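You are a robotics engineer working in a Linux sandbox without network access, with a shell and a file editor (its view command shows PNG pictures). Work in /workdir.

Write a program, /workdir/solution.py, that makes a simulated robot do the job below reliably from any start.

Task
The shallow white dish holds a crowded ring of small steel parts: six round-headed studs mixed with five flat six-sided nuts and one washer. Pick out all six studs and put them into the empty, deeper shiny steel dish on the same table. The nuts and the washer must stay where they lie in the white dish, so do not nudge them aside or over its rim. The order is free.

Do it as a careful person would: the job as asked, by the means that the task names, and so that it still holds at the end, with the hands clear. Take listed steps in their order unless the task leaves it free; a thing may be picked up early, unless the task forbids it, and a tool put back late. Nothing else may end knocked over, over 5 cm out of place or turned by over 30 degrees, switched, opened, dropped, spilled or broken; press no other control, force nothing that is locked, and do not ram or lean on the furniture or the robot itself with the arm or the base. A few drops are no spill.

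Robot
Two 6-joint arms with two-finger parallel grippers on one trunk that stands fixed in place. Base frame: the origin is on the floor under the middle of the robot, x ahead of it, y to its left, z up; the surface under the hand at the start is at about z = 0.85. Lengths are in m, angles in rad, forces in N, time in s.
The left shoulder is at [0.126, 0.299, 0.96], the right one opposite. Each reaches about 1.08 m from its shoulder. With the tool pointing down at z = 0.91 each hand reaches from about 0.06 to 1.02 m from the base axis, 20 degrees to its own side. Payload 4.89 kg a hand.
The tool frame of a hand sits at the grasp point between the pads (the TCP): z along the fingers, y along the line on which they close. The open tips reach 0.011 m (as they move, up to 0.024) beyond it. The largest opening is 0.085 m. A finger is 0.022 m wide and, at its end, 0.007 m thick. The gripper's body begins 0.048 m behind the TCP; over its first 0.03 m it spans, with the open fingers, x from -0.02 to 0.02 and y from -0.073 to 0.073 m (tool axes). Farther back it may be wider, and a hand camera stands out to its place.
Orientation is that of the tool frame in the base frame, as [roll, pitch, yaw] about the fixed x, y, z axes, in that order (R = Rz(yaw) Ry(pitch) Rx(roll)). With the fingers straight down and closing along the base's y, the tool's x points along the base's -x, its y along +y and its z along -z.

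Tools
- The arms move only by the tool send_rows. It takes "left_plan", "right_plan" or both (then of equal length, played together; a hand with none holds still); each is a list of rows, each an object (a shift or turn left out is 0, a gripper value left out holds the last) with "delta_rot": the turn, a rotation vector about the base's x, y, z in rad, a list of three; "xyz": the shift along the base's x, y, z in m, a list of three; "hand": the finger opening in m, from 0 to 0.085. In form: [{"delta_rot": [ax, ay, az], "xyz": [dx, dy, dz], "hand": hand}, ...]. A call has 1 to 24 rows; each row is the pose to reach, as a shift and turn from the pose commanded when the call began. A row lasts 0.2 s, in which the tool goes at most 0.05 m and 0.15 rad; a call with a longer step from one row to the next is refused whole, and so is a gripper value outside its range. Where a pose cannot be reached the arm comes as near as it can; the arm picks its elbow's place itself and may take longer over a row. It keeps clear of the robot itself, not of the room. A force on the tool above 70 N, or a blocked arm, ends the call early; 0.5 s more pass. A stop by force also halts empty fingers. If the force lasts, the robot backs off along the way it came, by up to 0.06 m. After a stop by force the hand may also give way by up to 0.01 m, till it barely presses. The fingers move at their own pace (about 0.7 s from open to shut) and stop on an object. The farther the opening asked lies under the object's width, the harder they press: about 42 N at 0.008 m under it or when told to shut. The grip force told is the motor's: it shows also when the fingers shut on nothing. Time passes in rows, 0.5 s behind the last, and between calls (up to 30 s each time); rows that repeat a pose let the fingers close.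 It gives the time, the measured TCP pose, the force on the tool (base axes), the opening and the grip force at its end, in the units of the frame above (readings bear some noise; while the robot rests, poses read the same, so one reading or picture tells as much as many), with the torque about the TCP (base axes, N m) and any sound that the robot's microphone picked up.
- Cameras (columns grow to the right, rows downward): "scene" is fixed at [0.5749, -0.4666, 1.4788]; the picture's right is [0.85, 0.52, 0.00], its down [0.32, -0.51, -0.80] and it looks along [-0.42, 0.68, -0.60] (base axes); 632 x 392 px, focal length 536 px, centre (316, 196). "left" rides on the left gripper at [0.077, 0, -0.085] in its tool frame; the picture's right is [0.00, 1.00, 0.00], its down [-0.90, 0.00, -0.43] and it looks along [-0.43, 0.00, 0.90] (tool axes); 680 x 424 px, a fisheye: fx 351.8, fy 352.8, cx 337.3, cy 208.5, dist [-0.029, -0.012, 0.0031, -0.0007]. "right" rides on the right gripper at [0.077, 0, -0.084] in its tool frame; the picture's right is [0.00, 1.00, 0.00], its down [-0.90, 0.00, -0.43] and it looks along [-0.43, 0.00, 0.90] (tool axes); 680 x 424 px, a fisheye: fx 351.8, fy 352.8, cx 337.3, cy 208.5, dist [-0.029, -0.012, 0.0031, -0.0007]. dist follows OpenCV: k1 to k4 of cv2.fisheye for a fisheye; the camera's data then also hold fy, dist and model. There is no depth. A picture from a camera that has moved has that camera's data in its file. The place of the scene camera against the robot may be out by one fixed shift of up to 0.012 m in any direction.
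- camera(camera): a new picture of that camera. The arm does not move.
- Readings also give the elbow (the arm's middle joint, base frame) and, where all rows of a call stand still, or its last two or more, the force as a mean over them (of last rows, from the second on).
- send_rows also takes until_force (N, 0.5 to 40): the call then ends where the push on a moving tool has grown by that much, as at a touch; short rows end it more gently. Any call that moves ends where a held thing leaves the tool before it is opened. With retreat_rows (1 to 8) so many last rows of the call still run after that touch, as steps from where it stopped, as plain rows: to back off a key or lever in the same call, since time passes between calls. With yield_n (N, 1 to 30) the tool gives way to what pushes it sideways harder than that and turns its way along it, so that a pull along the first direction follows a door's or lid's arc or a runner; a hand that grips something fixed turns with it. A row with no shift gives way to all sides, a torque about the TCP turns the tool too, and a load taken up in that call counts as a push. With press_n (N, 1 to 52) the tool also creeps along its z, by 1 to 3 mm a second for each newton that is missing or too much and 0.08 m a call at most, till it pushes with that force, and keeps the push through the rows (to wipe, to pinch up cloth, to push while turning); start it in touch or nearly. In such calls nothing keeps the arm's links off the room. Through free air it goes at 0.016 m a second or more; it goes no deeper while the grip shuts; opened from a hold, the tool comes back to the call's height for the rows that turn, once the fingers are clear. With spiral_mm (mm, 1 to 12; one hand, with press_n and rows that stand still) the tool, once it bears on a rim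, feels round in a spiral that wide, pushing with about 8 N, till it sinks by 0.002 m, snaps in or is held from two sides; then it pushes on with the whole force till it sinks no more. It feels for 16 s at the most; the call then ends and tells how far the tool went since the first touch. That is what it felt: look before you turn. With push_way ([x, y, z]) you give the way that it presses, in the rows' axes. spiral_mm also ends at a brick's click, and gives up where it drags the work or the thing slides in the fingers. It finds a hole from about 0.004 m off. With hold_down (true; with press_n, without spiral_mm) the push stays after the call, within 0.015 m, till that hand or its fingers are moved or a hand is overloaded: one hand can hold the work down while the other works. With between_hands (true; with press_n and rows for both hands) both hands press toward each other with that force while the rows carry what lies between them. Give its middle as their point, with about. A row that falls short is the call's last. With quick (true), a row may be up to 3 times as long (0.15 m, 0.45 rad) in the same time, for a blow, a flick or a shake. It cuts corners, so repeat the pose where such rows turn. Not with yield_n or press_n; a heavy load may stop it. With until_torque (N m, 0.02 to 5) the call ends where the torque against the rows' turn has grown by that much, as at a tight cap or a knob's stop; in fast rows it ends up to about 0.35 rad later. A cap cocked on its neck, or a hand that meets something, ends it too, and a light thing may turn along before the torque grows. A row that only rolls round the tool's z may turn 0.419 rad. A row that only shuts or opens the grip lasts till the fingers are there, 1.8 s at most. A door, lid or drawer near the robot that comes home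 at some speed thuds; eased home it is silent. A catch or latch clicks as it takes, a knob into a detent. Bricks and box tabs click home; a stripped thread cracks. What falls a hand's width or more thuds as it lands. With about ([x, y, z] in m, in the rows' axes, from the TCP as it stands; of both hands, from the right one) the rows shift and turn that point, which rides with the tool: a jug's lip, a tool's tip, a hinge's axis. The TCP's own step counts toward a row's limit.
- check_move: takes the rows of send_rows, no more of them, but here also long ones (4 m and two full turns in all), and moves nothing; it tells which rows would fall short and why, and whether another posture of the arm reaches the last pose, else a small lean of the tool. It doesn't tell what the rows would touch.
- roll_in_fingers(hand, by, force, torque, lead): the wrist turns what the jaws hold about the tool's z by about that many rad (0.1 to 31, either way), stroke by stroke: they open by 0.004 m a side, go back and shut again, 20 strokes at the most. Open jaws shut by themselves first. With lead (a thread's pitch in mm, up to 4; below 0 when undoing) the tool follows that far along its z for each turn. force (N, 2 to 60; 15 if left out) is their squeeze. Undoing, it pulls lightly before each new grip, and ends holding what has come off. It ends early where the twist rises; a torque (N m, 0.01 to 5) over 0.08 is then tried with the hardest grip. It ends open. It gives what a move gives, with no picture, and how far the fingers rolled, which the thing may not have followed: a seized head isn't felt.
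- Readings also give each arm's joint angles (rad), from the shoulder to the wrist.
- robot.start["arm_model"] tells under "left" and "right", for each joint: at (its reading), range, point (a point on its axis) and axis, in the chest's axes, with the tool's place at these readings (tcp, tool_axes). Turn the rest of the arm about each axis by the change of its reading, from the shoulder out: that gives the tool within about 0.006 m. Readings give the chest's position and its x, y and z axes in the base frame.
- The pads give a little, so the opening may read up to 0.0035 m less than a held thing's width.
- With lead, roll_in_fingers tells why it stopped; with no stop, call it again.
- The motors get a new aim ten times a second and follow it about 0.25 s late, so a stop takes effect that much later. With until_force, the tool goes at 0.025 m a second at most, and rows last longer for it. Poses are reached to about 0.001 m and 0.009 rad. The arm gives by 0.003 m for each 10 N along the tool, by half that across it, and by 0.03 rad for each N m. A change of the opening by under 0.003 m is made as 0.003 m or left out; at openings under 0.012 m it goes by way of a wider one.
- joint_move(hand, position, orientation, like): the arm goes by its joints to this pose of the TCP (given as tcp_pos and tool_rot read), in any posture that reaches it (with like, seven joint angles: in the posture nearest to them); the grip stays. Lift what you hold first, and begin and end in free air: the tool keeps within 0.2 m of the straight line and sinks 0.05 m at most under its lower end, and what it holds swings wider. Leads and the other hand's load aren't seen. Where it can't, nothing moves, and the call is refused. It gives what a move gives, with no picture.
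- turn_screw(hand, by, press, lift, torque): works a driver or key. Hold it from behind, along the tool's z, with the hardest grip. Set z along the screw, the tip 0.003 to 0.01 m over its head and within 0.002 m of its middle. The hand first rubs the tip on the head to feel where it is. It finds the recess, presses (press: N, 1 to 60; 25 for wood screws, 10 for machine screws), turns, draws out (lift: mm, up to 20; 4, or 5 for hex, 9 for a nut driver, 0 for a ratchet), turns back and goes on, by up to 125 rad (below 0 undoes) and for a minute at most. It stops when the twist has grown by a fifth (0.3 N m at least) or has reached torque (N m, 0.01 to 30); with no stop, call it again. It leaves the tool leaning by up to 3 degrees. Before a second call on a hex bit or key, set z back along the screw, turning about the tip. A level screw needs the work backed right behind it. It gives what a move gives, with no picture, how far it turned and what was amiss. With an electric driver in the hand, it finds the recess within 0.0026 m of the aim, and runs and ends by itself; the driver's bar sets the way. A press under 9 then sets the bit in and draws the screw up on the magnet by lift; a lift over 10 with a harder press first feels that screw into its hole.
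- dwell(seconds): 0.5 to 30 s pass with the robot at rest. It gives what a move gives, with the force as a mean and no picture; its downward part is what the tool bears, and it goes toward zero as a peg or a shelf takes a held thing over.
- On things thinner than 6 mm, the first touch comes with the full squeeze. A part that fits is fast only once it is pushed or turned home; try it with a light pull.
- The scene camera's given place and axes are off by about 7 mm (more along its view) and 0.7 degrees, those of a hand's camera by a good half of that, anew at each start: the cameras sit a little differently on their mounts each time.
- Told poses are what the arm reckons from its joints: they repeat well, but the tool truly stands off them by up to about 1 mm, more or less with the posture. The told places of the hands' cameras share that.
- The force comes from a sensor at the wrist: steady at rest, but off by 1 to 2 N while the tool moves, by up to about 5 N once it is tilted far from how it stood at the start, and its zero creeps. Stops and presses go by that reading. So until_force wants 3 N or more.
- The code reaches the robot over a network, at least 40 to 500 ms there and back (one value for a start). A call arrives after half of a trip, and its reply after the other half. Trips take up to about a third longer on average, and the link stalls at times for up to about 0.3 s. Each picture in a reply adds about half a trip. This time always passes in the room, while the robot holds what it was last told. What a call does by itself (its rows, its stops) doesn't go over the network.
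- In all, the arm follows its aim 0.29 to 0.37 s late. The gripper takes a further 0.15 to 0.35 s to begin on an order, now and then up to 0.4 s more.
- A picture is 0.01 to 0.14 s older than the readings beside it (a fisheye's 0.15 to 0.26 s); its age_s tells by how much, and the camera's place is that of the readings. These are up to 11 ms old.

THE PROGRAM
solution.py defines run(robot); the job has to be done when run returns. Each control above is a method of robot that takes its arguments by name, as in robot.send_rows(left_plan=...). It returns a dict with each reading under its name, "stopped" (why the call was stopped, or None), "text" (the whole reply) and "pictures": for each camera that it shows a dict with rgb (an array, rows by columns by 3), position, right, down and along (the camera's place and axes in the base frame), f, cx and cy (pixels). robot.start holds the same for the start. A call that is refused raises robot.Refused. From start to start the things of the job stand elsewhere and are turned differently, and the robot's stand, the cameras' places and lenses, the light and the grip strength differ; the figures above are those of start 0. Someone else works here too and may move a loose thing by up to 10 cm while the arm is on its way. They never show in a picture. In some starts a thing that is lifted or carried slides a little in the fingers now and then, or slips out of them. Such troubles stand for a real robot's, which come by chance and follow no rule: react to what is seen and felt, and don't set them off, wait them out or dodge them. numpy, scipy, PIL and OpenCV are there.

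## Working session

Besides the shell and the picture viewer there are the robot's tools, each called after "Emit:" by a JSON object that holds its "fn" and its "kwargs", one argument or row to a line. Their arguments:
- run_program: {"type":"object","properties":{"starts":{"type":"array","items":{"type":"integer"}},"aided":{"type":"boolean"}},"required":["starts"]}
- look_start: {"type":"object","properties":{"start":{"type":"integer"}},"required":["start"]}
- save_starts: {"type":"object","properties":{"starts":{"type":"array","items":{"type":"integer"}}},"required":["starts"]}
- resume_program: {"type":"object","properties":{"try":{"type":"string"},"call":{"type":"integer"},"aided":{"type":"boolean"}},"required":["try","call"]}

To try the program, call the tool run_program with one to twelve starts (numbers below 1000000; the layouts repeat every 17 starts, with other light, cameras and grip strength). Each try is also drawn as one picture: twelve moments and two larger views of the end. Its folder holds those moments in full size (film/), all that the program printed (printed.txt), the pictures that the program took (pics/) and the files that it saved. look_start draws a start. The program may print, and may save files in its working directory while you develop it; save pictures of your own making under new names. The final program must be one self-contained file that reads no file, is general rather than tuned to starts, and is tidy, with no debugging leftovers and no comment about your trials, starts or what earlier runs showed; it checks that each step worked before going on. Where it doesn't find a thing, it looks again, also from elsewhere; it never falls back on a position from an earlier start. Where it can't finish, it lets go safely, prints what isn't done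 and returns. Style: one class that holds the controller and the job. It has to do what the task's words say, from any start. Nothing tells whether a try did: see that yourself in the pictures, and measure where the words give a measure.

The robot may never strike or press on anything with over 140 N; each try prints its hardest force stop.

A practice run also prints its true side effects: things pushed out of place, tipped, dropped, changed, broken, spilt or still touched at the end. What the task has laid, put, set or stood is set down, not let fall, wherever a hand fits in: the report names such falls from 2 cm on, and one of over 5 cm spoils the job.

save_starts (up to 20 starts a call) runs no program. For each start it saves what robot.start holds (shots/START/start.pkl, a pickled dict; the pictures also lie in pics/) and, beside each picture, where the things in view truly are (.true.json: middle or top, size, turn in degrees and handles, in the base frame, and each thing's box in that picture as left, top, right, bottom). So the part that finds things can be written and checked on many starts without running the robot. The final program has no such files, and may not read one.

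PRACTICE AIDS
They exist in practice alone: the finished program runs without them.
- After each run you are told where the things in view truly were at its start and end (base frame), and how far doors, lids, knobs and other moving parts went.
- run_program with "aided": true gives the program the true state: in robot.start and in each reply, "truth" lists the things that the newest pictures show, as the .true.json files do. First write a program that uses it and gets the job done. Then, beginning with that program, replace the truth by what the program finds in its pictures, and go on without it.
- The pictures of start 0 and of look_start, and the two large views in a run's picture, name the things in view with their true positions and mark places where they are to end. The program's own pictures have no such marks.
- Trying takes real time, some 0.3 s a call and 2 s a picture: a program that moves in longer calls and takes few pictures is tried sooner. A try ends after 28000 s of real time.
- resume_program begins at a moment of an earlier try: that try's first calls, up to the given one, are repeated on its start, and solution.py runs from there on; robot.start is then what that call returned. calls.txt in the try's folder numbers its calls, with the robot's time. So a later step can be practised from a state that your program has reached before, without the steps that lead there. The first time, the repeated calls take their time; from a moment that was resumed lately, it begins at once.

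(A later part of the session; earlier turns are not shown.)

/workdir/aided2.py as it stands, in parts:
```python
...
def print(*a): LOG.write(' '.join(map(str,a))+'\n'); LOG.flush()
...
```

Emit:
{"fn": "run_program", "kwargs": {
  "starts": [209,210,211,212,213,214,215,216],
  "aided": false
}}

```text
start 209: the program ran to its end; ended at 503 s after 184 calls; force stops 0; side effects: none; picture: runs/013_start209/film.png
truly, at the start (base frame, m): steel stud middle [0.38, 0.207, 0.864], turned -90.0 degrees; stud dish middle [0.445, -0.069, 0.871], turned -83.0 degrees; steel stud middle [0.43, 0.236, 0.864], turned -90.0 degrees; steel stud middle [0.43, 0.294, 0.864], turned -90.0 degrees; spare stud middle [0.38, 0.323, 0.864], turned -90.0 degrees; spare stud middle [0.33, 0.294, 0.864], turned -90.0 degrees; spare stud middle [0.33, 0.236, 0.864], turned -90.0 degrees; nut middle [0.409, 0.215, 0.858], turned -90.0 degrees; nut middle [0.438, 0.265, 0.858], turned -90.0 degrees; nut middle [0.409, 0.315, 0.858], turned -90.0 degrees; nut middle [0.351, 0.315, 0.858], turned -90.0 degrees; nut middle [0.322, 0.265, 0.858], turned -90.0 degrees; washer middle [0.351, 0.215, 0.855], turned -90.0 degrees; round part middle [0.516, 0.741, 0.884], turned -160.0 degrees; round part middle [0.349, 0.741, 0.884], turned -150.0 degrees; bezel ring middle [0.772, 0.312, 0.961], turned -90.0 degrees
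truly, at the end (base frame, m): steel stud middle [0.44, -0.056, 0.874], turned -89.0 degrees; stud dish middle [0.445, -0.069, 0.871], turned -83.0 degrees; steel stud middle [0.415, -0.056, 0.87], turned -85.0 degrees; steel stud middle [0.431, -0.091, 0.874], turned -29.0 degrees; spare stud middle [0.457, -0.092, 0.874], turned -91.0 degrees; spare stud middle [0.465, -0.047, 0.874], turned 166.0 degrees; spare stud middle [0.482, -0.068, 0.874], turned -36.0 degrees; nut middle [0.409, 0.215, 0.858], turned -90.0 degrees; nut middle [0.438, 0.265, 0.858], turned -90.0 degrees; nut middle [0.409, 0.315, 0.858], turned -90.0 degrees; nut middle [0.351, 0.315, 0.858], turned -90.0 degrees; nut middle [0.322, 0.265, 0.858], turned -90.0 degrees; washer middle [0.351, 0.215, 0.855], turned -90.0 degrees; weighing dish middle [0.38, 0.265, 0.861], turned -90.0 degrees; bezel ring middle [0.772, 0.312, 0.961], turned -90.0 degrees
truly, parts that move: gauge button slides from 0 (shut) to 4 (open) mm: -0 at the start, -0 to -0 on the way, -0 at the end; fourth chain link turns from -4 (shut) to 46 (open) degrees: 45.6 at the start, 45.6 to 45.6 on the way, 45.6 at the end; third chain link turns from -4 (shut) to 46 (open) degrees: 44.4 at the start, 44.4 to 44.4 on the way, 44.4 at the end; first chain link turns from -4 (shut) to 46 (open) degrees: 1.5 at the start, 1.5 to 1.5 on the way, 1.5 at the end; ninth chain link turns from -4 (shut) to 46 (open) degrees: 0 at the start, 0 to 0 on the way, 0 at the end; eighth chain link turns from -4 (shut) to 46 (open) degrees: 0 at the start, 0 to 0 on the way, 0 at the end; tenth chain link turns from -4 (shut) to 46 (open) degrees: 0 at the start, 0 to 0 on the way, 0 at the end; second chain link turns from -4 (shut) to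 46 (open) degrees: -1.7 at the start, -1.7 to -1.7 on the way, -1.7 at the end
All 6 studs are in the steel dish.

start 210: the program ran to its end; ended at 483 s after 169 calls; force stops 0; side effects: none; picture: runs/013_start210/film.png
truly, at the start (base frame, m): steel stud middle [0.38, 0.072, 0.864], turned -90.0 degrees; stud dish middle [0.429, -0.079, 0.871], turned 8.0 degrees; steel stud middle [0.43, 0.101, 0.864], turned -90.0 degrees; steel stud middle [0.43, 0.159, 0.864], turned -90.0 degrees; spare stud middle [0.38, 0.188, 0.864], turned -90.0 degrees; spare stud middle [0.33, 0.159, 0.864], turned -90.0 degrees; spare stud middle [0.33, 0.101, 0.864], turned -90.0 degrees; nut middle [0.409, 0.08, 0.858], turned -90.0 degrees; nut middle [0.438, 0.13, 0.858], turned -90.0 degrees; nut middle [0.409, 0.18, 0.858], turned -90.0 degrees; nut middle [0.351, 0.18, 0.858], turned -90.0 degrees; nut middle [0.322, 0.13, 0.858], turned -90.0 degrees; washer middle [0.351, 0.08, 0.855], turned -90.0 degrees; weighing dish middle [0.38, 0.13, 0.861], turned -90.0 degrees; round part middle [0.516, 0.691, 0.884], turned -160.0 degrees; bezel ring middle [0.772, 0.262, 0.961], turned -90.0 degrees
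truly, at the end (base frame, m): steel stud middle [0.44, -0.104, 0.874], turned -90.0 degrees; stud dish middle [0.429, -0.079, 0.871], turned 8.0 degrees; steel stud middle [0.394, -0.091, 0.874], turned -148.0 degrees; steel stud middle [0.413, -0.068, 0.874], turned -31.0 degrees; spare stud middle [0.442, -0.055, 0.874], turned -90.0 degrees; spare stud middle [0.467, -0.08, 0.874], turned -149.0 degrees; spare stud middle [0.414, -0.104, 0.874], turned -36.0 degrees; nut middle [0.409, 0.08, 0.858], turned -90.0 degrees; nut middle [0.438, 0.13, 0.858], turned -90.0 degrees; nut middle [0.409, 0.18, 0.858], turned -90.0 degrees; nut middle [0.351, 0.18, 0.858], turned -90.0 degrees; nut middle [0.322, 0.13, 0.858], turned -90.0 degrees; washer middle [0.351, 0.08, 0.855], turned -90.0 degrees; weighing dish middle [0.38, 0.13, 0.861], turned -90.0 degrees; bezel ring middle [0.772, 0.262, 0.961], turned -90.0 degrees
truly, parts that move: third chain link turns from -4 (shut) to 46 (open) degrees: 44.4 at the start, 44.4 to 44.4 on the way, 44.4 at the end; fourth chain link turns from -4 (shut) to 46 (open) degrees: 45.6 at the start, 45.6 to 45.6 on the way, 45.6 at the end; first chain link turns from -4 (shut) to 46 (open) degrees: 1.5 at the start, 1.5 to 1.5 on the way, 1.5 at the end; second chain link turns from -4 (shut) to 46 (open) degrees: -1.7 at the start, -1.7 to -1.7 on the way, -1.7 at the end; eighth chain link turns from -4 (shut) to 46 (open) degrees: 0 at the start, 0 to 0 on the way, 0 at the end; seventh chain link turns from -4 (shut) to 46 (open) degrees: -0 at the start, -0 to -0 on the way, -0 at the end; sixth chain link turns from -4 (shut) to 46 (open) degrees: 44.5 at the start, 44.5 to 44.5 on the way, 44.5 at the end; fifth chain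 link turns from -4 (shut) to 46 (open) degrees: 45.6 at the start, 45.6 to 45.6 on the way, 45.6 at the end
All 6 studs are in the steel dish.

start 211: the program ran to its end; ended at 482 s after 175 calls; force stops 0; side effects: none; picture: runs/013_start211/film.png
truly, at the start (base frame, m): steel stud middle [0.38, -0.059, 0.864], turned -90.0 degrees; stud dish middle [0.338, -0.415, 0.871], turned -77.0 degrees; steel stud middle [0.43, -0.03, 0.864], turned -90.0 degrees; steel stud middle [0.43, 0.028, 0.864], turned -90.0 degrees; spare stud middle [0.38, 0.057, 0.864], turned -90.0 degrees; spare stud middle [0.33, 0.028, 0.864], turned -90.0 degrees; spare stud middle [0.33, -0.03, 0.864], turned -90.0 degrees; nut middle [0.409, -0.051, 0.858], turned -90.0 degrees; nut middle [0.438, -0.001, 0.858], turned -90.0 degrees; nut middle [0.409, 0.049, 0.858], turned -90.0 degrees; nut middle [0.351, 0.049, 0.858], turned -90.0 degrees; nut middle [0.322, -0.001, 0.858], turned -90.0 degrees; washer middle [0.351, -0.051, 0.855], turned -90.0 degrees; swing clamp middle [0.902, -0.294, 1.079], turned to 0.0 degrees (shut 0.0, open 90.0); last chain link middle [0.774, -0.245, 0.861], turned to -0.0 degrees (shut -4.0, open 46.0); twelfth chain link middle [0.774, -0.215, 0.861], turned to -0.0 degrees (shut -4.0, open 46.0)
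truly, at the end (base frame, m): steel stud middle [0.324, -0.438, 0.874], turned -91.0 degrees; stud dish middle [0.338, -0.415, 0.871], turned -77.0 degrees; steel stud middle [0.323, -0.399, 0.874], turned -144.0 degrees; steel stud middle [0.306, -0.412, 0.874], turned 13.0 degrees; spare stud middle [0.35, -0.39, 0.874], turned -115.0 degrees; spare stud middle [0.35, -0.438, 0.874], turned -149.0 degrees; spare stud middle [0.376, -0.415, 0.874], turned -39.0 degrees; nut middle [0.409, -0.051, 0.858], turned -90.0 degrees; nut middle [0.438, -0.001, 0.858], turned -90.0 degrees; nut middle [0.409, 0.049, 0.858], turned -90.0 degrees; nut middle [0.351, 0.049, 0.858], turned -90.0 degrees; nut middle [0.322, -0.001, 0.858], turned -90.0 degrees; washer middle [0.351, -0.051, 0.855], turned -90.0 degrees; weighing dish middle [0.38, -0.001, 0.861], turned -90.0 degrees; second chain link middle [0.774, -0.035, 0.933], turned to -1.7 degrees (shut -4.0, open 46.0); first chain link middle [0.774, -0.065, 0.933], turned to 1.5 degrees (shut -4.0, open 46.0)
truly, parts that move: swing clamp turns from 0 (shut) to 90 (open) degrees: 0 at the start, 0 to 0 on the way, 0 at the end; last chain link turns from -4 (shut) to 46 (open) degrees: -0 at the start, -0 to -0 on the way, -0 at the end; twelfth chain link turns from -4 (shut) to 46 (open) degrees: -0 at the start, -0 to -0 on the way, -0 at the end; second chain link turns from -4 (shut) to 46 (open) degrees: -1.7 at the start, -1.7 to -1.7 on the way, -1.7 at the end; third chain link turns from -4 (shut) to 46 (open) degrees: 44.4 at the start, 44.4 to 44.4 on the way, 44.4 at the end; sixth chain link turns from -4 (shut) to 46 (open) degrees: 44.5 at the start, 44.5 to 44.5 on the way, 44.5 at the end; fifth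 chain link turns from -4 (shut) to 46 (open) degrees: 45.6 at the start, 45.6 to 45.6 on the way, 45.6 at the end; gauge button slides from 0 (shut) to 4 (open) mm: -0 at the start, -0 to -0 on the way, -0 at the end
All 6 studs are in the steel dish.

start 212: the program ran to its end; ended at 528 s after 175 calls; force stops 0; side effects: none; picture: runs/013_start212/film.png
truly, at the start (base frame, m): steel stud middle [0.475, -0.008, 0.864], turned -90.0 degrees; stud dish middle [0.449, -0.466, 0.871], turned 76.0 degrees; steel stud middle [0.525, 0.021, 0.864], turned -90.0 degrees; steel stud middle [0.525, 0.079, 0.864], turned -90.0 degrees; spare stud middle [0.475, 0.108, 0.864], turned -90.0 degrees; spare stud middle [0.425, 0.079, 0.864], turned -90.0 degrees; spare stud middle [0.425, 0.021, 0.864], turned -90.0 degrees; nut middle [0.504, 0.0, 0.858], turned -90.0 degrees; nut middle [0.533, 0.05, 0.858], turned -90.0 degrees; nut middle [0.504, 0.1, 0.858], turned -90.0 degrees; nut middle [0.446, 0.1, 0.858], turned -90.0 degrees; nut middle [0.417, 0.05, 0.858], turned -90.0 degrees; washer middle [0.446, 0.0, 0.855], turned -90.0 degrees; bezel ring middle [0.772, 0.212, 0.961], turned -90.0 degrees; weighing dish middle [0.475, 0.05, 0.861], turned -90.0 degrees; first chain link middle [0.774, -0.115, 0.933], turned to 1.5 degrees (shut -4.0, open 46.0)
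truly, at the end (base frame, m): steel stud middle [0.471, -0.445, 0.874], turned -135.0 degrees; stud dish middle [0.449, -0.466, 0.871], turned 76.0 degrees; steel stud middle [0.435, -0.49, 0.874], turned -149.0 degrees; steel stud middle [0.415, -0.457, 0.874], turned -31.0 degrees; spare stud middle [0.443, -0.454, 0.874], turned -90.0 degrees; spare stud middle [0.461, -0.489, 0.874], turned -148.0 degrees; spare stud middle [0.486, -0.466, 0.874], turned -35.0 degrees; nut middle [0.504, 0.0, 0.858], turned -90.0 degrees; nut middle [0.533, 0.05, 0.858], turned -90.0 degrees; nut middle [0.504, 0.1, 0.858], turned -90.0 degrees; nut middle [0.446, 0.1, 0.858], turned -90.0 degrees; nut middle [0.417, 0.05, 0.858], turned -90.0 degrees; washer middle [0.446, 0.0, 0.855], turned -90.0 degrees; weighing dish middle [0.475, 0.05, 0.861], turned -90.0 degrees; third chain link middle [0.774, -0.059, 0.923], turned to 44.4 degrees (shut -4.0, open 46.0); bezel ring middle [0.772, 0.212, 0.961], turned -90.0 degrees
truly, parts that move: first chain link turns from -4 (shut) to 46 (open) degrees: 1.5 at the start, 1.5 to 1.5 on the way, 1.5 at the end; second chain link turns from -4 (shut) to 46 (open) degrees: -1.7 at the start, -1.7 to -1.7 on the way, -1.7 at the end; swing clamp turns from 0 (shut) to 90 (open) degrees: 0 at the start, 0 to 0 on the way, 0 at the end; third chain link turns from -4 (shut) to 46 (open) degrees: 44.4 at the start, 44.4 to 44.4 on the way, 44.4 at the end; fourth chain link turns from -4 (shut) to 46 (open) degrees: 45.6 at the start, 45.6 to 45.6 on the way, 45.6 at the end; fifth chain link turns from -4 (shut) to 46 (open) degrees: 45.6 at the start, 45.6 to 45.6 on the way, 45.6 at the end; eleventh chain link turns from -4 (shut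) to 46 (open) degrees: -0 at the start, -0 to -0 on the way, -0 at the end; tenth chain link turns from -4 (shut) to 46 (open) degrees: 0 at the start, 0 to 0 on the way, 0 at the end
All 6 studs are in the steel dish.

start 213: the program ran to its end; ended at 545 s after 187 calls; force stops 0; side effects: none; picture: runs/013_start213/film.png
truly, at the start (base frame, m): steel stud middle [0.43, -0.066, 0.864], turned -90.0 degrees; stud dish middle [0.479, -0.356, 0.871], turned 73.0 degrees; steel stud middle [0.48, -0.037, 0.864], turned -90.0 degrees; steel stud middle [0.48, 0.021, 0.864], turned -90.0 degrees; spare stud middle [0.43, 0.05, 0.864], turned -90.0 degrees; spare stud middle [0.38, 0.021, 0.864], turned -90.0 degrees; spare stud middle [0.38, -0.037, 0.864], turned -90.0 degrees; nut middle [0.459, -0.058, 0.858], turned -90.0 degrees; nut middle [0.488, -0.008, 0.858], turned -90.0 degrees; nut middle [0.459, 0.042, 0.858], turned -90.0 degrees; nut middle [0.401, 0.042, 0.858], turned -90.0 degrees; nut middle [0.372, -0.008, 0.858], turned -90.0 degrees; washer middle [0.401, -0.058, 0.855], turned -90.0 degrees; weighing dish middle [0.43, -0.008, 0.861], turned -90.0 degrees; bezel ring middle [0.822, 0.312, 0.961], turned -90.0 degrees; third chain link middle [0.824, 0.041, 0.923], turned to 44.4 degrees (shut -4.0, open 46.0)
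truly, at the end (base frame, m): steel stud middle [0.474, -0.344, 0.874], turned -117.0 degrees; stud dish middle [0.479, -0.356, 0.871], turned 74.0 degrees; steel stud middle [0.501, -0.335, 0.874], turned 166.0 degrees; steel stud middle [0.464, -0.379, 0.874], turned -81.0 degrees; spare stud middle [0.491, -0.38, 0.874], turned -91.0 degrees; spare stud middle [0.516, -0.356, 0.874], turned -149.0 degrees; spare stud middle [0.45, -0.343, 0.87], turned -103.0 degrees; nut middle [0.459, -0.058, 0.858], turned -90.0 degrees; nut middle [0.488, -0.008, 0.858], turned -90.0 degrees; nut middle [0.459, 0.042, 0.858], turned -90.0 degrees; nut middle [0.401, 0.042, 0.858], turned -90.0 degrees; nut middle [0.372, -0.008, 0.858], turned -90.0 degrees; washer middle [0.401, -0.058, 0.855], turned -90.0 degrees; weighing dish middle [0.43, -0.008, 0.861], turned -90.0 degrees; first chain link middle [0.824, -0.015, 0.933], turned to 1.5 degrees (shut -4.0, open 46.0); second chain link middle [0.824, 0.015, 0.933], turned to -1.7 degrees (shut -4.0, open 46.0)
truly, parts that move: third chain link turns from -4 (shut) to 46 (open) degrees: 44.4 at the start, 44.4 to 44.4 on the way, 44.4 at the end; first chain link turns from -4 (shut) to 46 (open) degrees: 1.5 at the start, 1.5 to 1.5 on the way, 1.5 at the end; second chain link turns from -4 (shut) to 46 (open) degrees: -1.7 at the start, -1.7 to -1.7 on the way, -1.7 at the end; left cupboard door turns from 0 (shut) to 110 (open) degrees: 0 at the start, 0 to 0 on the way, 0 at the end; sixth chain link turns from -4 (shut) to 46 (open) degrees: 44.5 at the start, 44.5 to 44.5 on the way, 44.5 at the end; twelfth chain link turns from -4 (shut) to 46 (open) degrees: -0 at the start, -0 to -0 on the way, -0 at the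 end; last chain link turns from -4 (shut) to 46 (open) degrees: -0 at the start, -0 to -0 on the way, -0 at the end; gauge button slides from 0 (shut) to 4 (open) mm: -0 at the start, -0 to -0 on the way, -0 at the end
All 6 studs are in the steel dish.

start 214: the program ran to its end; ended at 508 s after 175 calls; force stops 0; side effects: none; picture: runs/013_start214/film.png
truly, at the start (base frame, m): steel stud middle [0.38, -0.154, 0.864], turned -90.0 degrees; stud dish middle [0.305, -0.503, 0.871], turned -68.0 degrees; steel stud middle [0.43, -0.125, 0.864], turned -90.0 degrees; steel stud middle [0.43, -0.067, 0.864], turned -90.0 degrees; spare stud middle [0.38, -0.038, 0.864], turned -90.0 degrees; spare stud middle [0.33, -0.067, 0.864], turned -90.0 degrees; spare stud middle [0.33, -0.125, 0.864], turned -90.0 degrees; nut middle [0.409, -0.146, 0.858], turned -90.0 degrees; nut middle [0.438, -0.096, 0.858], turned -90.0 degrees; nut middle [0.409, -0.046, 0.858], turned -90.0 degrees; nut middle [0.351, -0.046, 0.858], turned -90.0 degrees; nut middle [0.322, -0.096, 0.858], turned -90.0 degrees; washer middle [0.351, -0.146, 0.855], turned -90.0 degrees; weighing dish middle [0.38, -0.096, 0.861], turned -90.0 degrees; gauge button middle [0.54, -0.755, 0.915], slid to -0.0 (shut 0.0, open 0.004); left stake button middle [0.614, -0.74, 0.915], slid to -0.0 (shut 0.0, open 0.004)
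truly, at the end (base frame, m): steel stud middle [0.3, -0.494, 0.874], turned -90.0 degrees; stud dish middle [0.305, -0.503, 0.871], turned -68.0 degrees; steel stud middle [0.273, -0.509, 0.874], turned -149.0 degrees; steel stud middle [0.285, -0.473, 0.874], turned -76.0 degrees; spare stud middle [0.327, -0.481, 0.874], turned -135.0 degrees; spare stud middle [0.342, -0.503, 0.874], turned -150.0 degrees; spare stud middle [0.315, -0.53, 0.874], turned -35.0 degrees; nut middle [0.409, -0.146, 0.858], turned -90.0 degrees; nut middle [0.438, -0.096, 0.858], turned -90.0 degrees; nut middle [0.409, -0.046, 0.858], turned -90.0 degrees; nut middle [0.351, -0.046, 0.858], turned -90.0 degrees; nut middle [0.322, -0.096, 0.858], turned -90.0 degrees; washer middle [0.351, -0.146, 0.855], turned -90.0 degrees; weighing dish middle [0.38, -0.096, 0.861], turned -90.0 degrees; first chain link middle [0.774, -0.065, 0.933], turned to 1.5 degrees (shut -4.0, open 46.0); second chain link middle [0.774, -0.035, 0.933], turned to -1.7 degrees (shut -4.0, open 46.0)
truly, parts that move: gauge button slides from 0 (shut) to 4 (open) mm: -0 at the start, -0 to -0 on the way, -0 at the end; left stake button slides from 0 (shut) to 4 (open) mm: -0 at the start, -0 to -0 on the way, -0 at the end; clamp switch turns from 0 (shut) to 60 (open) degrees: 0 at the start, 0 to 0 on the way, 0 at the end; first chain link turns from -4 (shut) to 46 (open) degrees: 1.5 at the start, 1.5 to 1.5 on the way, 1.5 at the end; second chain link turns from -4 (shut) to 46 (open) degrees: -1.7 at the start, -1.7 to -1.7 on the way, -1.7 at the end; left cupboard door turns from 0 (shut) to 110 (open) degrees: 0 at the start, 0 to 0 on the way, 0 at the end; seventh chain link turns from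 -4 (shut) to 46 (open) degrees: -0 at the start, -0 to -0 on the way, -0 at the end; read button slides from 0 (shut) to 4 (open) mm: -0 at the start, -0 to -0 on the way, -0 at the end
All 6 studs are in the steel dish.

start 215: the program ran to its end; ended at 554 s after 175 calls; force stops 0; side effects: none; picture: runs/013_start215/film.png
truly, at the start (base frame, m): steel stud middle [0.38, 0.257, 0.864], turned -90.0 degrees; stud dish middle [0.332, -0.199, 0.871], turned 116.0 degrees; steel stud middle [0.43, 0.286, 0.864], turned -90.0 degrees; steel stud middle [0.43, 0.344, 0.864], turned -90.0 degrees; spare stud middle [0.38, 0.373, 0.864], turned -90.0 degrees; spare stud middle [0.33, 0.344, 0.864], turned -90.0 degrees; spare stud middle [0.33, 0.286, 0.864], turned -90.0 degrees; nut middle [0.409, 0.265, 0.858], turned -90.0 degrees; nut middle [0.438, 0.315, 0.858], turned -90.0 degrees; nut middle [0.409, 0.365, 0.858], turned -90.0 degrees; nut middle [0.351, 0.365, 0.858], turned -90.0 degrees; nut middle [0.322, 0.315, 0.858], turned -90.0 degrees; washer middle [0.351, 0.265, 0.855], turned -90.0 degrees; round part middle [0.349, 0.741, 0.884], turned -150.0 degrees; weighing dish middle [0.38, 0.315, 0.861], turned -90.0 degrees; round part middle [0.516, 0.741, 0.884], turned -160.0 degrees
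truly, at the end (base frame, m): steel stud middle [0.326, -0.226, 0.874], turned -91.0 degrees; stud dish middle [0.332, -0.199, 0.871], turned 116.0 degrees; steel stud middle [0.327, -0.189, 0.874], turned -145.0 degrees; steel stud middle [0.299, -0.204, 0.874], turned -31.0 degrees; spare stud middle [0.353, -0.177, 0.874], turned -135.0 degrees; spare stud middle [0.353, -0.22, 0.874], turned -104.0 degrees; spare stud middle [0.369, -0.199, 0.874], turned -33.0 degrees; nut middle [0.409, 0.265, 0.858], turned -90.0 degrees; nut middle [0.438, 0.315, 0.858], turned -90.0 degrees; nut middle [0.409, 0.365, 0.858], turned -90.0 degrees; nut middle [0.351, 0.365, 0.858], turned -90.0 degrees; nut middle [0.322, 0.315, 0.858], turned -90.0 degrees; washer middle [0.351, 0.265, 0.855], turned -90.0 degrees; weighing dish middle [0.38, 0.315, 0.861], turned -90.0 degrees; bezel ring middle [0.772, 0.312, 0.961], turned -90.0 degrees
truly, parts that move: third chain link turns from -4 (shut) to 46 (open) degrees: 44.4 at the start, 44.4 to 44.4 on the way, 44.4 at the end; second chain link turns from -4 (shut) to 46 (open) degrees: -1.7 at the start, -1.7 to -1.7 on the way, -1.7 at the end; twelfth chain link turns from -4 (shut) to 46 (open) degrees: -0 at the start, -0 to -0 on the way, -0 at the end; eleventh chain link turns from -4 (shut) to 46 (open) degrees: -0 at the start, -0 to -0 on the way, -0 at the end; tenth chain link turns from -4 (shut) to 46 (open) degrees: 0 at the start, 0 to 0 on the way, 0 at the end; fourth chain link turns from -4 (shut) to 46 (open) degrees: 45.6 at the start, 45.6 to 45.6 on the way, 45.6 at the end; last chain link turns from -4 (shut) to 46 (open) degrees: -0 at the start, -0 to -0 on the way, -0 at the end
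All 6 studs are in the steel dish.

start 216: the program ran to its end; ended at 453 s after 169 calls; force stops 0; side effects: none; picture: runs/013_start216/film.png
truly, at the start (base frame, m): steel stud middle [0.324, 0.092, 0.864], turned -90.0 degrees; stud dish middle [0.375, -0.053, 0.871], turned 175.0 degrees; steel stud middle [0.374, 0.121, 0.864], turned -90.0 degrees; steel stud middle [0.374, 0.179, 0.864], turned -90.0 degrees; spare stud middle [0.324, 0.208, 0.864], turned -90.0 degrees; spare stud middle [0.274, 0.179, 0.864], turned -90.0 degrees; spare stud middle [0.274, 0.121, 0.864], turned -90.0 degrees; nut middle [0.353, 0.1, 0.858], turned -90.0 degrees; nut middle [0.382, 0.15, 0.858], turned -90.0 degrees; nut middle [0.353, 0.2, 0.858], turned -90.0 degrees; nut middle [0.295, 0.2, 0.858], turned -90.0 degrees; nut middle [0.266, 0.15, 0.858], turned -90.0 degrees; washer middle [0.295, 0.1, 0.855], turned -90.0 degrees; first chain link middle [0.774, -0.015, 0.933], turned to 1.5 degrees (shut -4.0, open 46.0); second chain link middle [0.774, 0.015, 0.933], turned to -1.7 degrees (shut -4.0, open 46.0); weighing dish middle [0.324, 0.15, 0.861], turned -90.0 degrees
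truly, at the end (base frame, m): steel stud middle [0.342, -0.062, 0.874], turned -45.0 degrees; stud dish middle [0.375, -0.053, 0.871], turned 175.0 degrees; steel stud middle [0.357, -0.045, 0.874], turned -149.0 degrees; steel stud middle [0.369, -0.081, 0.874], turned -31.0 degrees; spare stud middle [0.397, -0.074, 0.874], turned -45.0 degrees; spare stud middle [0.413, -0.054, 0.874], turned -149.0 degrees; spare stud middle [0.386, -0.029, 0.874], turned -35.0 degrees; nut middle [0.353, 0.1, 0.858], turned -90.0 degrees; nut middle [0.382, 0.15, 0.858], turned -90.0 degrees; nut middle [0.353, 0.2, 0.858], turned -90.0 degrees; nut middle [0.295, 0.2, 0.858], turned -90.0 degrees; nut middle [0.266, 0.15, 0.858], turned -90.0 degrees; washer middle [0.295, 0.1, 0.855], turned -90.0 degrees; weighing dish middle [0.324, 0.15, 0.861], turned -90.0 degrees
truly, parts that move: first chain link turns from -4 (shut) to 46 (open) degrees: 1.5 at the start, 1.5 to 1.5 on the way, 1.5 at the end; second chain link turns from -4 (shut) to 46 (open) degrees: -1.7 at the start, -1.7 to -1.7 on the way, -1.7 at the end; gauge button slides from 0 (shut) to 4 (open) mm: -0 at the start, -0 to -0 on the way, -0 at the end; left cupboard door turns from 0 (shut) to 110 (open) degrees: 0 at the start, 0 to 0 on the way, 0 at the end; eighth chain link turns from -4 (shut) to 46 (open) degrees: 0 at the start, 0 to 0 on the way, 0 at the end; ninth chain link turns from -4 (shut) to 46 (open) degrees: 0 at the start, 0 to 0 on the way, 0 at the end; seventh chain link turns from -4 (shut) to 46 (open) degrees: -0 at the start, -0 to -0 on the way, -0 at the end; fourth chain link turns from -4 (shut) to 46 (open) degrees: 45.6 at the start, 45.6 to 45.6 on the way, 45.6 at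 the end
All 6 studs are in the steel dish.
```

```bash
cd /workdir && cat > tmp/seq.py <<'E'
import sys,glob,json,os
import numpy as np
for d in sorted(glob.glob('runs/01[23]_start*')):
    L=[l.split() for l in open(d+'/calls.txt') if l.strip() and l.split()[0].isdigit()]
    n=[int(l[0]) for l in L]; t=[float(l[1]) for l in L]; k=[l[3] for l in L]
    # runs of consecutive send_rows between cameras
    out=[];run=0;start=None
    for i,kk in enumerate(k):
        if kk=='send_rows':
            run+=1
        else:
            out.append((run,n[i],t[i])); run=0
    out.append((run,n[-1],t[-1]))
    print(d.split('/')[1], ' '.join(str(r) for r,_,_ in out))
E
python3 tmp/seq.py; head -5 runs/012_start208/calls.txt; ls runs/012_start208/pics | head -40
```

```text
012_start200 5 1 1 1 1 1 1 2 5 6 1 1 1 1 1 2 5 6 1 1 1 1 1 2 5 6 1 1 1 1 1 2 5 6 1 1 1 1 1 2 5 6 1 1 1 1 1 2 5 6 1 1 1 1 1 1
012_start201 5 1 1 1 1 1 1 2 4 6 1 1 1 1 1 2 4 6 1 1 1 1 1 2 4 6 1 1 1 1 1 2 4 6 1 1 1 1 1 2 2 1 1 2 4 6 1 1 1 1 1 2 4 6 1 1 1 1 1 1
012_start202 5 1 1 1 1 1 1 2 4 6 1 1 1 1 1 2 4 6 1 1 1 1 1 2 5 6 1 1 1 1 1 2 4 6 1 1 1 1 1 2 4 6 1 1 1 1 1 2 4 6 1 1 1 1 1 1
012_start203 5 1 1 1 1 1 1 2 5 6 1 1 1 1 1 2 5 6 1 1 1 1 1 2 5 6 1 1 1 1 1 2 5 6 1 1 1 1 1 2 5 6 1 1 1 1 1 2 5 6 1 1 1 1 1 1
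012_start204 5 1 1 1 1 1 1 2 4 6 1 1 1 1 1 2 5 6 1 1 1 1 1 2 5 6 1 1 1 1 1 2 4 6 1 1 1 1 1 2 4 6 1 1 1 1 1 2 5 6 1 1 1 1 1 1
012_start205 5 1 1 1 1 1 1 2 4 6 1 1 1 1 1 2 5 6 1 1 1 1 1 2 4 6 1 1 1 1 1 2 5 6 1 1 1 1 1 2 5 6 1 1 1 1 1 2 5 6 1 1 1 1 1 1
012_start206 5 1 1 1 1 1 1 1 1 1 1 2 6 1 1 2 5 6 1 1 1 1 1 2 5 6 1 1 1 1 1 2 5 6 1 1 1 1 1 2 5 6 1 1 1 1 1 2 5 6 1 1 1 1 1 2 5 6 1 1 1 1 1 1
012_start207 5 1 1 1 1 1 1 2 5 6 1 1 1 1 1 2 5 6 1 1 1 1 1 2 5 6 1 1 1 1 1 2 5 6 1 1 1 1 1 2 4 6 1 1 1 1 1 2 5 6 1 1 1 1 1 1
012_start208 5 1 1 1 1 1 1 2 4 6 1 1 1 1 1 2 2 1 1 2 4 6 1 1 1 1 1 2 4 6 1 1 1 1 1 2 4 6 1 1 1 1 1 2 4 6 1 1 1 1 1 2 4 6 1 1 1 1 1 1
013_start209 5 1 1 1 1 1 1 2 5 6 1 1 1 1 1 2 5 6 1 1 1 1 1 2 5 6 1 1 1 1 1 2 4 6 1 1 1 1 1 2 2 1 1 2 5 6 1 1 1 1 1 2 5 6 1 1 1 1 1 1
013_start210 5 1 1 1 1 1 1 2 4 6 1 1 1 1 1 2 4 6 1 1 1 1 1 2 4 6 1 1 1 1 1 2 4 6 1 1 1 1 1 2 4 6 1 1 1 1 1 2 4 6 1 1 1 1 1 1
013_start211 5 1 1 1 1 1 1 2 5 6 1 1 1 1 1 2 5 6 1 1 1 1 1 2 5 6 1 1 1 1 1 2 5 6 1 1 1 1 1 2 5 6 1 1 1 1 1 2 5 6 1 1 1 1 1 1
013_start212 5 1 1 1 1 1 1 2 5 6 1 1 1 1 1 2 5 6 1 1 1 1 1 2 5 6 1 1 1 1 1 2 5 6 1 1 1 1 1 2 5 6 1 1 1 1 1 2 5 6 1 1 1 1 1 1
013_start213 5 1 1 1 1 1 1 2 5 6 1 1 1 1 1 2 6 1 1 2 5 6 1 1 1 1 1 2 4 6 1 1 1 1 1 2 4 6 1 1 1 1 1 2 5 6 1 1 1 1 1 2 5 6 1 1 1 1 1 1
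013_start214 5 1 1 1 1 1 1 2 5 6 1 1 1 1 1 2 5 6 1 1 1 1 1 2 5 6 1 1 1 1 1 2 5 6 1 1 1 1 1 2 5 6 1 1 1 1 1 2 5 6 1 1 1 1 1 1
013_start215 5 1 1 1 1 1 1 2 5 6 1 1 1 1 1 2 5 6 1 1 1 1 1 2 5 6 1 1 1 1 1 2 5 6 1 1 1 1 1 2 5 6 1 1 1 1 1 2 5 6 1 1 1 1 1 1
013_start216 5 1 1 1 1 1 1 2 4 6 1 1 1 1 1 2 4 6 1 1 1 1 1 2 4 6 1 1 1 1 1 2 4 6 1 1 1 1 1 2 4 6 1 1 1 1 1 2 4 6 1 1 1 1 1 1
1 2.1 s send_rows
2 6.5 s send_rows
3 9.4 s send_rows
4 12.0 s send_rows
5 14.1 s send_rows
000_left.json
000_left.png
000_right.json
000_right.png
000_scene.json
000_scene.png
008_left.json
008_left.png
011_left.json
011_left.png
013_left.json
013_left.png
016_left.json
016_left.png
018_left.json
018_left.png
021_left.json
021_left.png
023_left.json
023_left.png
027_left.json
027_left.png
034_left.json
034_left.png
043_left.json
043_left.png
045_left.json
045_left.png
048_left.json
048_left.png
051_left.json
051_left.png
053_left.json
053_left.png
056_left.json
056_left.png
060_left.json
060_left.png
064_left.json
064_left.png
```

```bash
cd /workdir && cat > tmp/events.py <<'E'
import glob,json,cv2,numpy as np
def cams(d):
    L=[l.split() for l in open(d+'/calls.txt') if l.strip() and l.split()[0].isdigit()]
    out=[];run=0
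    for l in L:
        if l[3]=='send_rows': run+=1
        else: out.append((run,int(l[0]),float(l[1]))); run=0
    pics=[p for p in sorted(glob.glob(d+'/pics/*.png')) if '/000_' not in p]
    return out,pics,L
rows=[]
for d in ['runs/012_start201','runs/012_start208','runs/013_start209','runs/012_start206','runs/013_start213']:
    out,pics,L=cams(d)
    r=[o[0] for o in out]
    print(d,len(out),len(pics))
    for i in range(len(r)-1):
        if r[i]==2 and r[i-1]==1 and r[i+1] in (2,6):
            print('  event at camera',i,out[i],out[i+1])
            for l in L[out[i][1]-3:out[i+1][1]]: print('    ',' '.join(l))
            ims=[]
            for j in (i-1,i,i+3):
                im=cv2.imread(pics[j])[40:360,130:550].copy()
                cv2.putText(im,f"{d[-3:]} {out[j][2]:.0f}s",(5,20),0,0.7,(0,255,255),2)
                ims.append(im)
            rows.append(np.hstack(ims))
            break
cv2.imwrite('tmp/events_a.png',np.vstack(rows[:3])); cv2.imwrite('tmp/events_b.png',np.vstack(rows[3:]))
E
python3 tmp/events.py
```

```text
runs/012_start201 59 59
  event at camera 39 (2, 121, 325.9) (2, 124, 329.2)
     119 323.2 s send_rows
     120 325.9 s send_rows
     121 325.9 s camera
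     122 327.7 s send_rows
     123 329.2 s send_rows
     124 329.2 s camera
runs/012_start208 59 59
  event at camera 15 (2, 46, 128.0) (2, 49, 133.9)
     44 125.3 s send_rows
     45 127.9 s send_rows
     46 128.0 s camera
     47 130.0 s send_rows
     48 133.8 s send_rows
     49 133.9 s camera
runs/013_start209 59 59
  event at camera 39 (2, 124, 335.0) (2, 127, 338.6)
     122 332.0 s send_rows
     123 334.8 s send_rows
     124 335.0 s camera
     125 336.9 s send_rows
     126 338.4 s send_rows
     127 338.6 s camera
runs/012_start206 63 63
  event at camera 11 (2, 29, 72.6) (6, 36, 86.8)
     27 69.5 s send_rows
     28 72.4 s send_rows
     29 72.6 s camera
     30 78.4 s send_rows
     31 79.8 s send_rows
     32 81.3 s send_rows
     33 82.9 s send_rows
     34 84.7 s send_rows
     35 86.6 s send_rows
     36 86.8 s camera
runs/013_start213 59 59
  event at camera 15 (2, 47, 133.4) (6, 54, 149.6)
     45 130.6 s send_rows
     46 133.2 s send_rows
     47 133.4 s camera
     48 139.1 s send_rows
     49 140.5 s send_rows
     50 142.1 s send_rows
     51 143.7 s send_rows
     52 145.5 s send_rows
     53 149.3 s send_rows
     54 149.6 s camera
```

View /workdir/tmp/events_a.png

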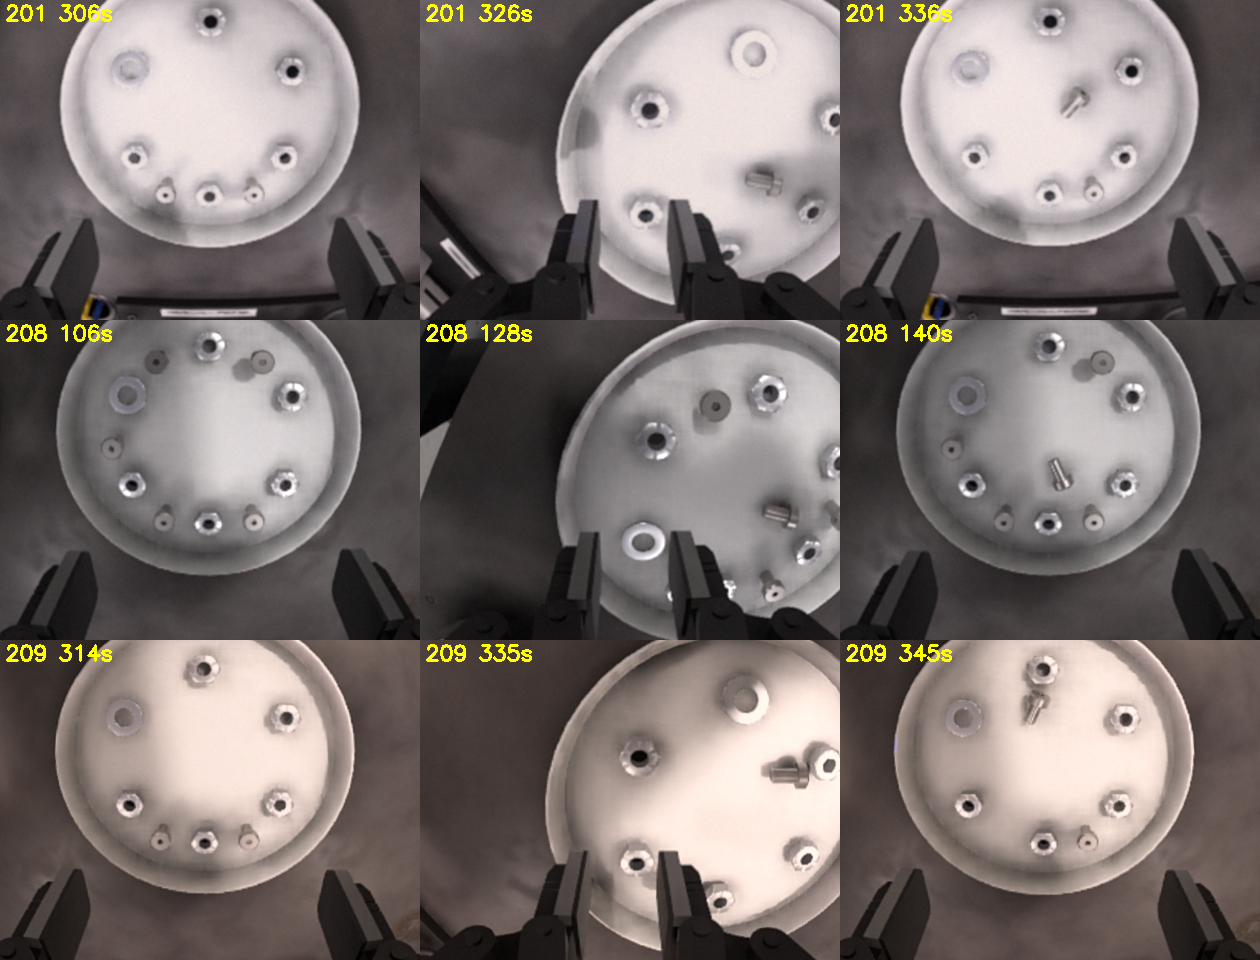

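View /workdir/tmp/events_b.png

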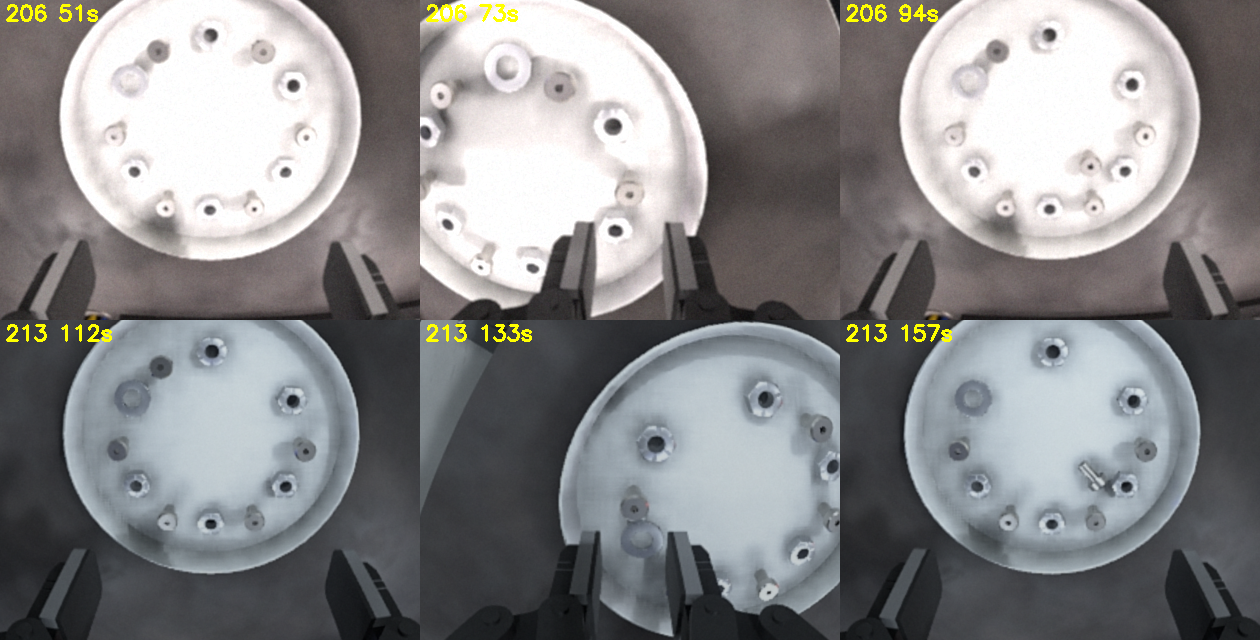

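```bash
cd /workdir && cmp solution.py src/final.py && cat > solution.py <<'E'
def run(robot):
    for hand in ("left", "right"):
        print(hand, robot.start[f"{hand}_tcp_pos"], robot.start[f"{hand}_opening"], robot.start[f"{hand}_wrist_force"])
    print("stopped:", robot.start["stopped"])
    hand = min(("left", "right"), key=lambda h: robot.start[f"{h}_tcp_pos"][2])
    robot.camera(camera=hand)
    r = robot.send_rows(**{f"{hand}_plan": [{"hand": 0.0}]})
    print("opening after closing:", r[f"{hand}_opening"])
E
```

```text
(no output)
```

Emit:
{"fn": "resume_program", "kwargs": {
  "try": "runs/012_start206",
  "call": 30
}}

```text
start 206: the program ran to its end; ended at 80 s after 2 calls; force stops 0; side effects: none; picture: runs/014_start206/film.png
truly, at the start (base frame, m): steel stud middle [0.416, -0.008, 0.864], turned -90.0 degrees; stud dish middle [0.447, -0.496, 0.871], turned -121.0 degrees; steel stud middle [0.466, 0.021, 0.864], turned -90.0 degrees; steel stud middle [0.466, 0.079, 0.864], turned -90.0 degrees; spare stud middle [0.416, 0.108, 0.864], turned -90.0 degrees; spare stud middle [0.366, 0.079, 0.864], turned -90.0 degrees; spare stud middle [0.366, 0.021, 0.864], turned -90.0 degrees; nut middle [0.445, 0.0, 0.858], turned -90.0 degrees; nut middle [0.474, 0.05, 0.858], turned -90.0 degrees; nut middle [0.445, 0.1, 0.858], turned -90.0 degrees; nut middle [0.387, 0.1, 0.858], turned -90.0 degrees; nut middle [0.358, 0.05, 0.858], turned -90.0 degrees; washer middle [0.387, 0.0, 0.855], turned -90.0 degrees; bezel ring middle [0.772, 0.212, 0.961], turned -90.0 degrees; weighing dish middle [0.416, 0.05, 0.861], turned -90.0 degrees; first chain link middle [0.774, -0.115, 0.933], turned to 1.5 degrees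 (shut -4.0, open 46.0)
truly, at the end (base frame, m): steel stud middle [0.416, -0.008, 0.864], turned -90.0 degrees; stud dish middle [0.447, -0.496, 0.871], turned -121.0 degrees; steel stud middle [0.466, 0.021, 0.864], turned -90.0 degrees; steel stud middle [0.466, 0.079, 0.864], turned -90.0 degrees; spare stud middle [0.416, 0.108, 0.864], turned -90.0 degrees; spare stud middle [0.436, 0.075, 0.864], turned -85.0 degrees; spare stud middle [0.366, 0.021, 0.864], turned -90.0 degrees; nut middle [0.445, 0.0, 0.858], turned -90.0 degrees; nut middle [0.474, 0.05, 0.858], turned -90.0 degrees; nut middle [0.445, 0.1, 0.858], turned -90.0 degrees; nut middle [0.387, 0.1, 0.858], turned -90.0 degrees; nut middle [0.358, 0.05, 0.858], turned -90.0 degrees; washer middle [0.387, 0.0, 0.855], turned -90.0 degrees; weighing dish middle [0.416, 0.05, 0.861], turned -90.0 degrees; fifth chain link middle [0.774, -0.059, 0.872], turned to 45.6 degrees (shut -4.0, open 46.0); third chain link middle [0.774, -0.059, 0.923], turned to 44.4 degrees (shut -4.0, open 46.0)
truly, parts that move: first chain link turns from -4 (shut) to 46 (open) degrees: 1.5 at the start, 1.5 to 1.5 on the way, 1.5 at the end; second chain link turns from -4 (shut) to 46 (open) degrees: -1.7 at the start, -1.7 to -1.7 on the way, -1.7 at the end; twelfth chain link turns from -4 (shut) to 46 (open) degrees: -0 at the start, -0 to -0 on the way, -0 at the end; third chain link turns from -4 (shut) to 46 (open) degrees: 44.4 at the start, 44.4 to 44.4 on the way, 44.4 at the end; fifth chain link turns from -4 (shut) to 46 (open) degrees: 45.6 at the start, 45.6 to 45.6 on the way, 45.6 at the end
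left [-0.1004, 0.87, 1.22] 0.0851 [0.0, -0.1, -0.1]
right [0.3661, 0.0792, 0.8794] 0.0251 [-0.2, -0.2, 0.1]
stopped: None
opening after closing: 0.0
```

Emit:
{"fn": "resume_program", "kwargs": {
  "try": "runs/013_start213",
  "call": 48
}}

```text
start 213: the program ran to its end; ended at 141 s after 2 calls; force stops 0; side effects: none; picture: runs/015_start213/film.png
truly, at the start (base frame, m): steel stud middle [0.43, -0.066, 0.864], turned -90.0 degrees; stud dish middle [0.479, -0.356, 0.871], turned 73.0 degrees; steel stud middle [0.48, -0.037, 0.864], turned -90.0 degrees; steel stud middle [0.48, 0.021, 0.864], turned -90.0 degrees; spare stud middle [0.43, 0.05, 0.864], turned -90.0 degrees; spare stud middle [0.38, 0.021, 0.864], turned -90.0 degrees; spare stud middle [0.38, -0.037, 0.864], turned -90.0 degrees; nut middle [0.459, -0.058, 0.858], turned -90.0 degrees; nut middle [0.488, -0.008, 0.858], turned -90.0 degrees; nut middle [0.459, 0.042, 0.858], turned -90.0 degrees; nut middle [0.401, 0.042, 0.858], turned -90.0 degrees; nut middle [0.372, -0.008, 0.858], turned -90.0 degrees; washer middle [0.401, -0.058, 0.855], turned -90.0 degrees; weighing dish middle [0.43, -0.008, 0.861], turned -90.0 degrees; bezel ring middle [0.822, 0.312, 0.961], turned -90.0 degrees; third chain link middle [0.824, 0.041, 0.923], turned to 44.4 degrees (shut -4.0, open 46.0)
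truly, at the end (base frame, m): steel stud middle [0.43, -0.066, 0.864], turned -90.0 degrees; stud dish middle [0.479, -0.356, 0.871], turned 74.0 degrees; steel stud middle [0.48, -0.037, 0.864], turned -90.0 degrees; steel stud middle [0.48, 0.021, 0.864], turned -90.0 degrees; spare stud middle [0.43, 0.05, 0.864], turned -90.0 degrees; spare stud middle [0.516, -0.356, 0.874], turned -149.0 degrees; spare stud middle [0.451, 0.018, 0.86], turned -55.0 degrees; nut middle [0.459, -0.058, 0.858], turned -90.0 degrees; nut middle [0.488, -0.008, 0.858], turned -90.0 degrees; nut middle [0.459, 0.042, 0.858], turned -90.0 degrees; nut middle [0.401, 0.042, 0.858], turned -90.0 degrees; nut middle [0.372, -0.008, 0.858], turned -90.0 degrees; washer middle [0.401, -0.058, 0.855], turned -90.0 degrees; weighing dish middle [0.43, -0.008, 0.861], turned -90.0 degrees; left cupboard door middle [0.305, 0.038, 0.458], turned to 0.0 degrees (shut 0.0, open 110.0); eighth chain link middle [0.824, -0.045, 0.861], turned to 0.0 degrees (shut -4.0, open 46.0)
truly, parts that move: third chain link turns from -4 (shut) to 46 (open) degrees: 44.4 at the start, 44.4 to 44.4 on the way, 44.4 at the end; first chain link turns from -4 (shut) to 46 (open) degrees: 1.5 at the start, 1.5 to 1.5 on the way, 1.5 at the end; second chain link turns from -4 (shut) to 46 (open) degrees: -1.7 at the start, -1.7 to -1.7 on the way, -1.7 at the end; left cupboard door turns from 0 (shut) to 110 (open) degrees: 0 at the start, 0 to 0 on the way, 0 at the end; sixth chain link turns from -4 (shut) to 46 (open) degrees: 44.5 at the start, 44.5 to 44.5 on the way, 44.5 at the end; twelfth chain link turns from -4 (shut) to 46 (open) degrees: -0 at the start, -0 to -0 on the way, -0 at the end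; last chain link turns from -4 (shut) to 46 (open) degrees: -0 at the start, -0 to -0 on the way, -0 at the end; gauge button slides from 0 (shut) to 4 (open) mm: -0 at the start, -0 to -0 on the way, -0 at the end
left [-0.1003, 0.87, 1.2202] 0.0851 [0.0, -0.1, 0.2]
right [0.3795, -0.0372, 0.8796] 0.0251 [-0.2, -0.2, 0.3]
stopped: None
opening after closing: 0.0
```

```bash
cd /workdir && cp src/final.py solution.py && cmp solution.py runs/013_start216/solution.py && echo restored && ls -d runs/01[4-9]* && ls runs/01[4-9]*/pics
```

```text
restored
runs/014_start206
runs/015_start213
runs/014_start206/pics:
042_right.json
042_right.png

runs/015_start213/pics:
067_right.json
067_right.png
```

```bash
cd /workdir && cmp solution.py src/final.py && cmp solution.py runs/013_start216/solution.py && cmp solution.py runs/012_start200/solution.py && echo "solution.py is the tested program" && python3 -c "
import cv2,numpy as np
a=[cv2.imread(p) for p in ('runs/014_start206/pics/042_right.png','runs/015_start213/pics/067_right.png')]
cv2.imwrite('tmp/before_closing.png',np.hstack(a))"
```

```text
solution.py is the tested program
```

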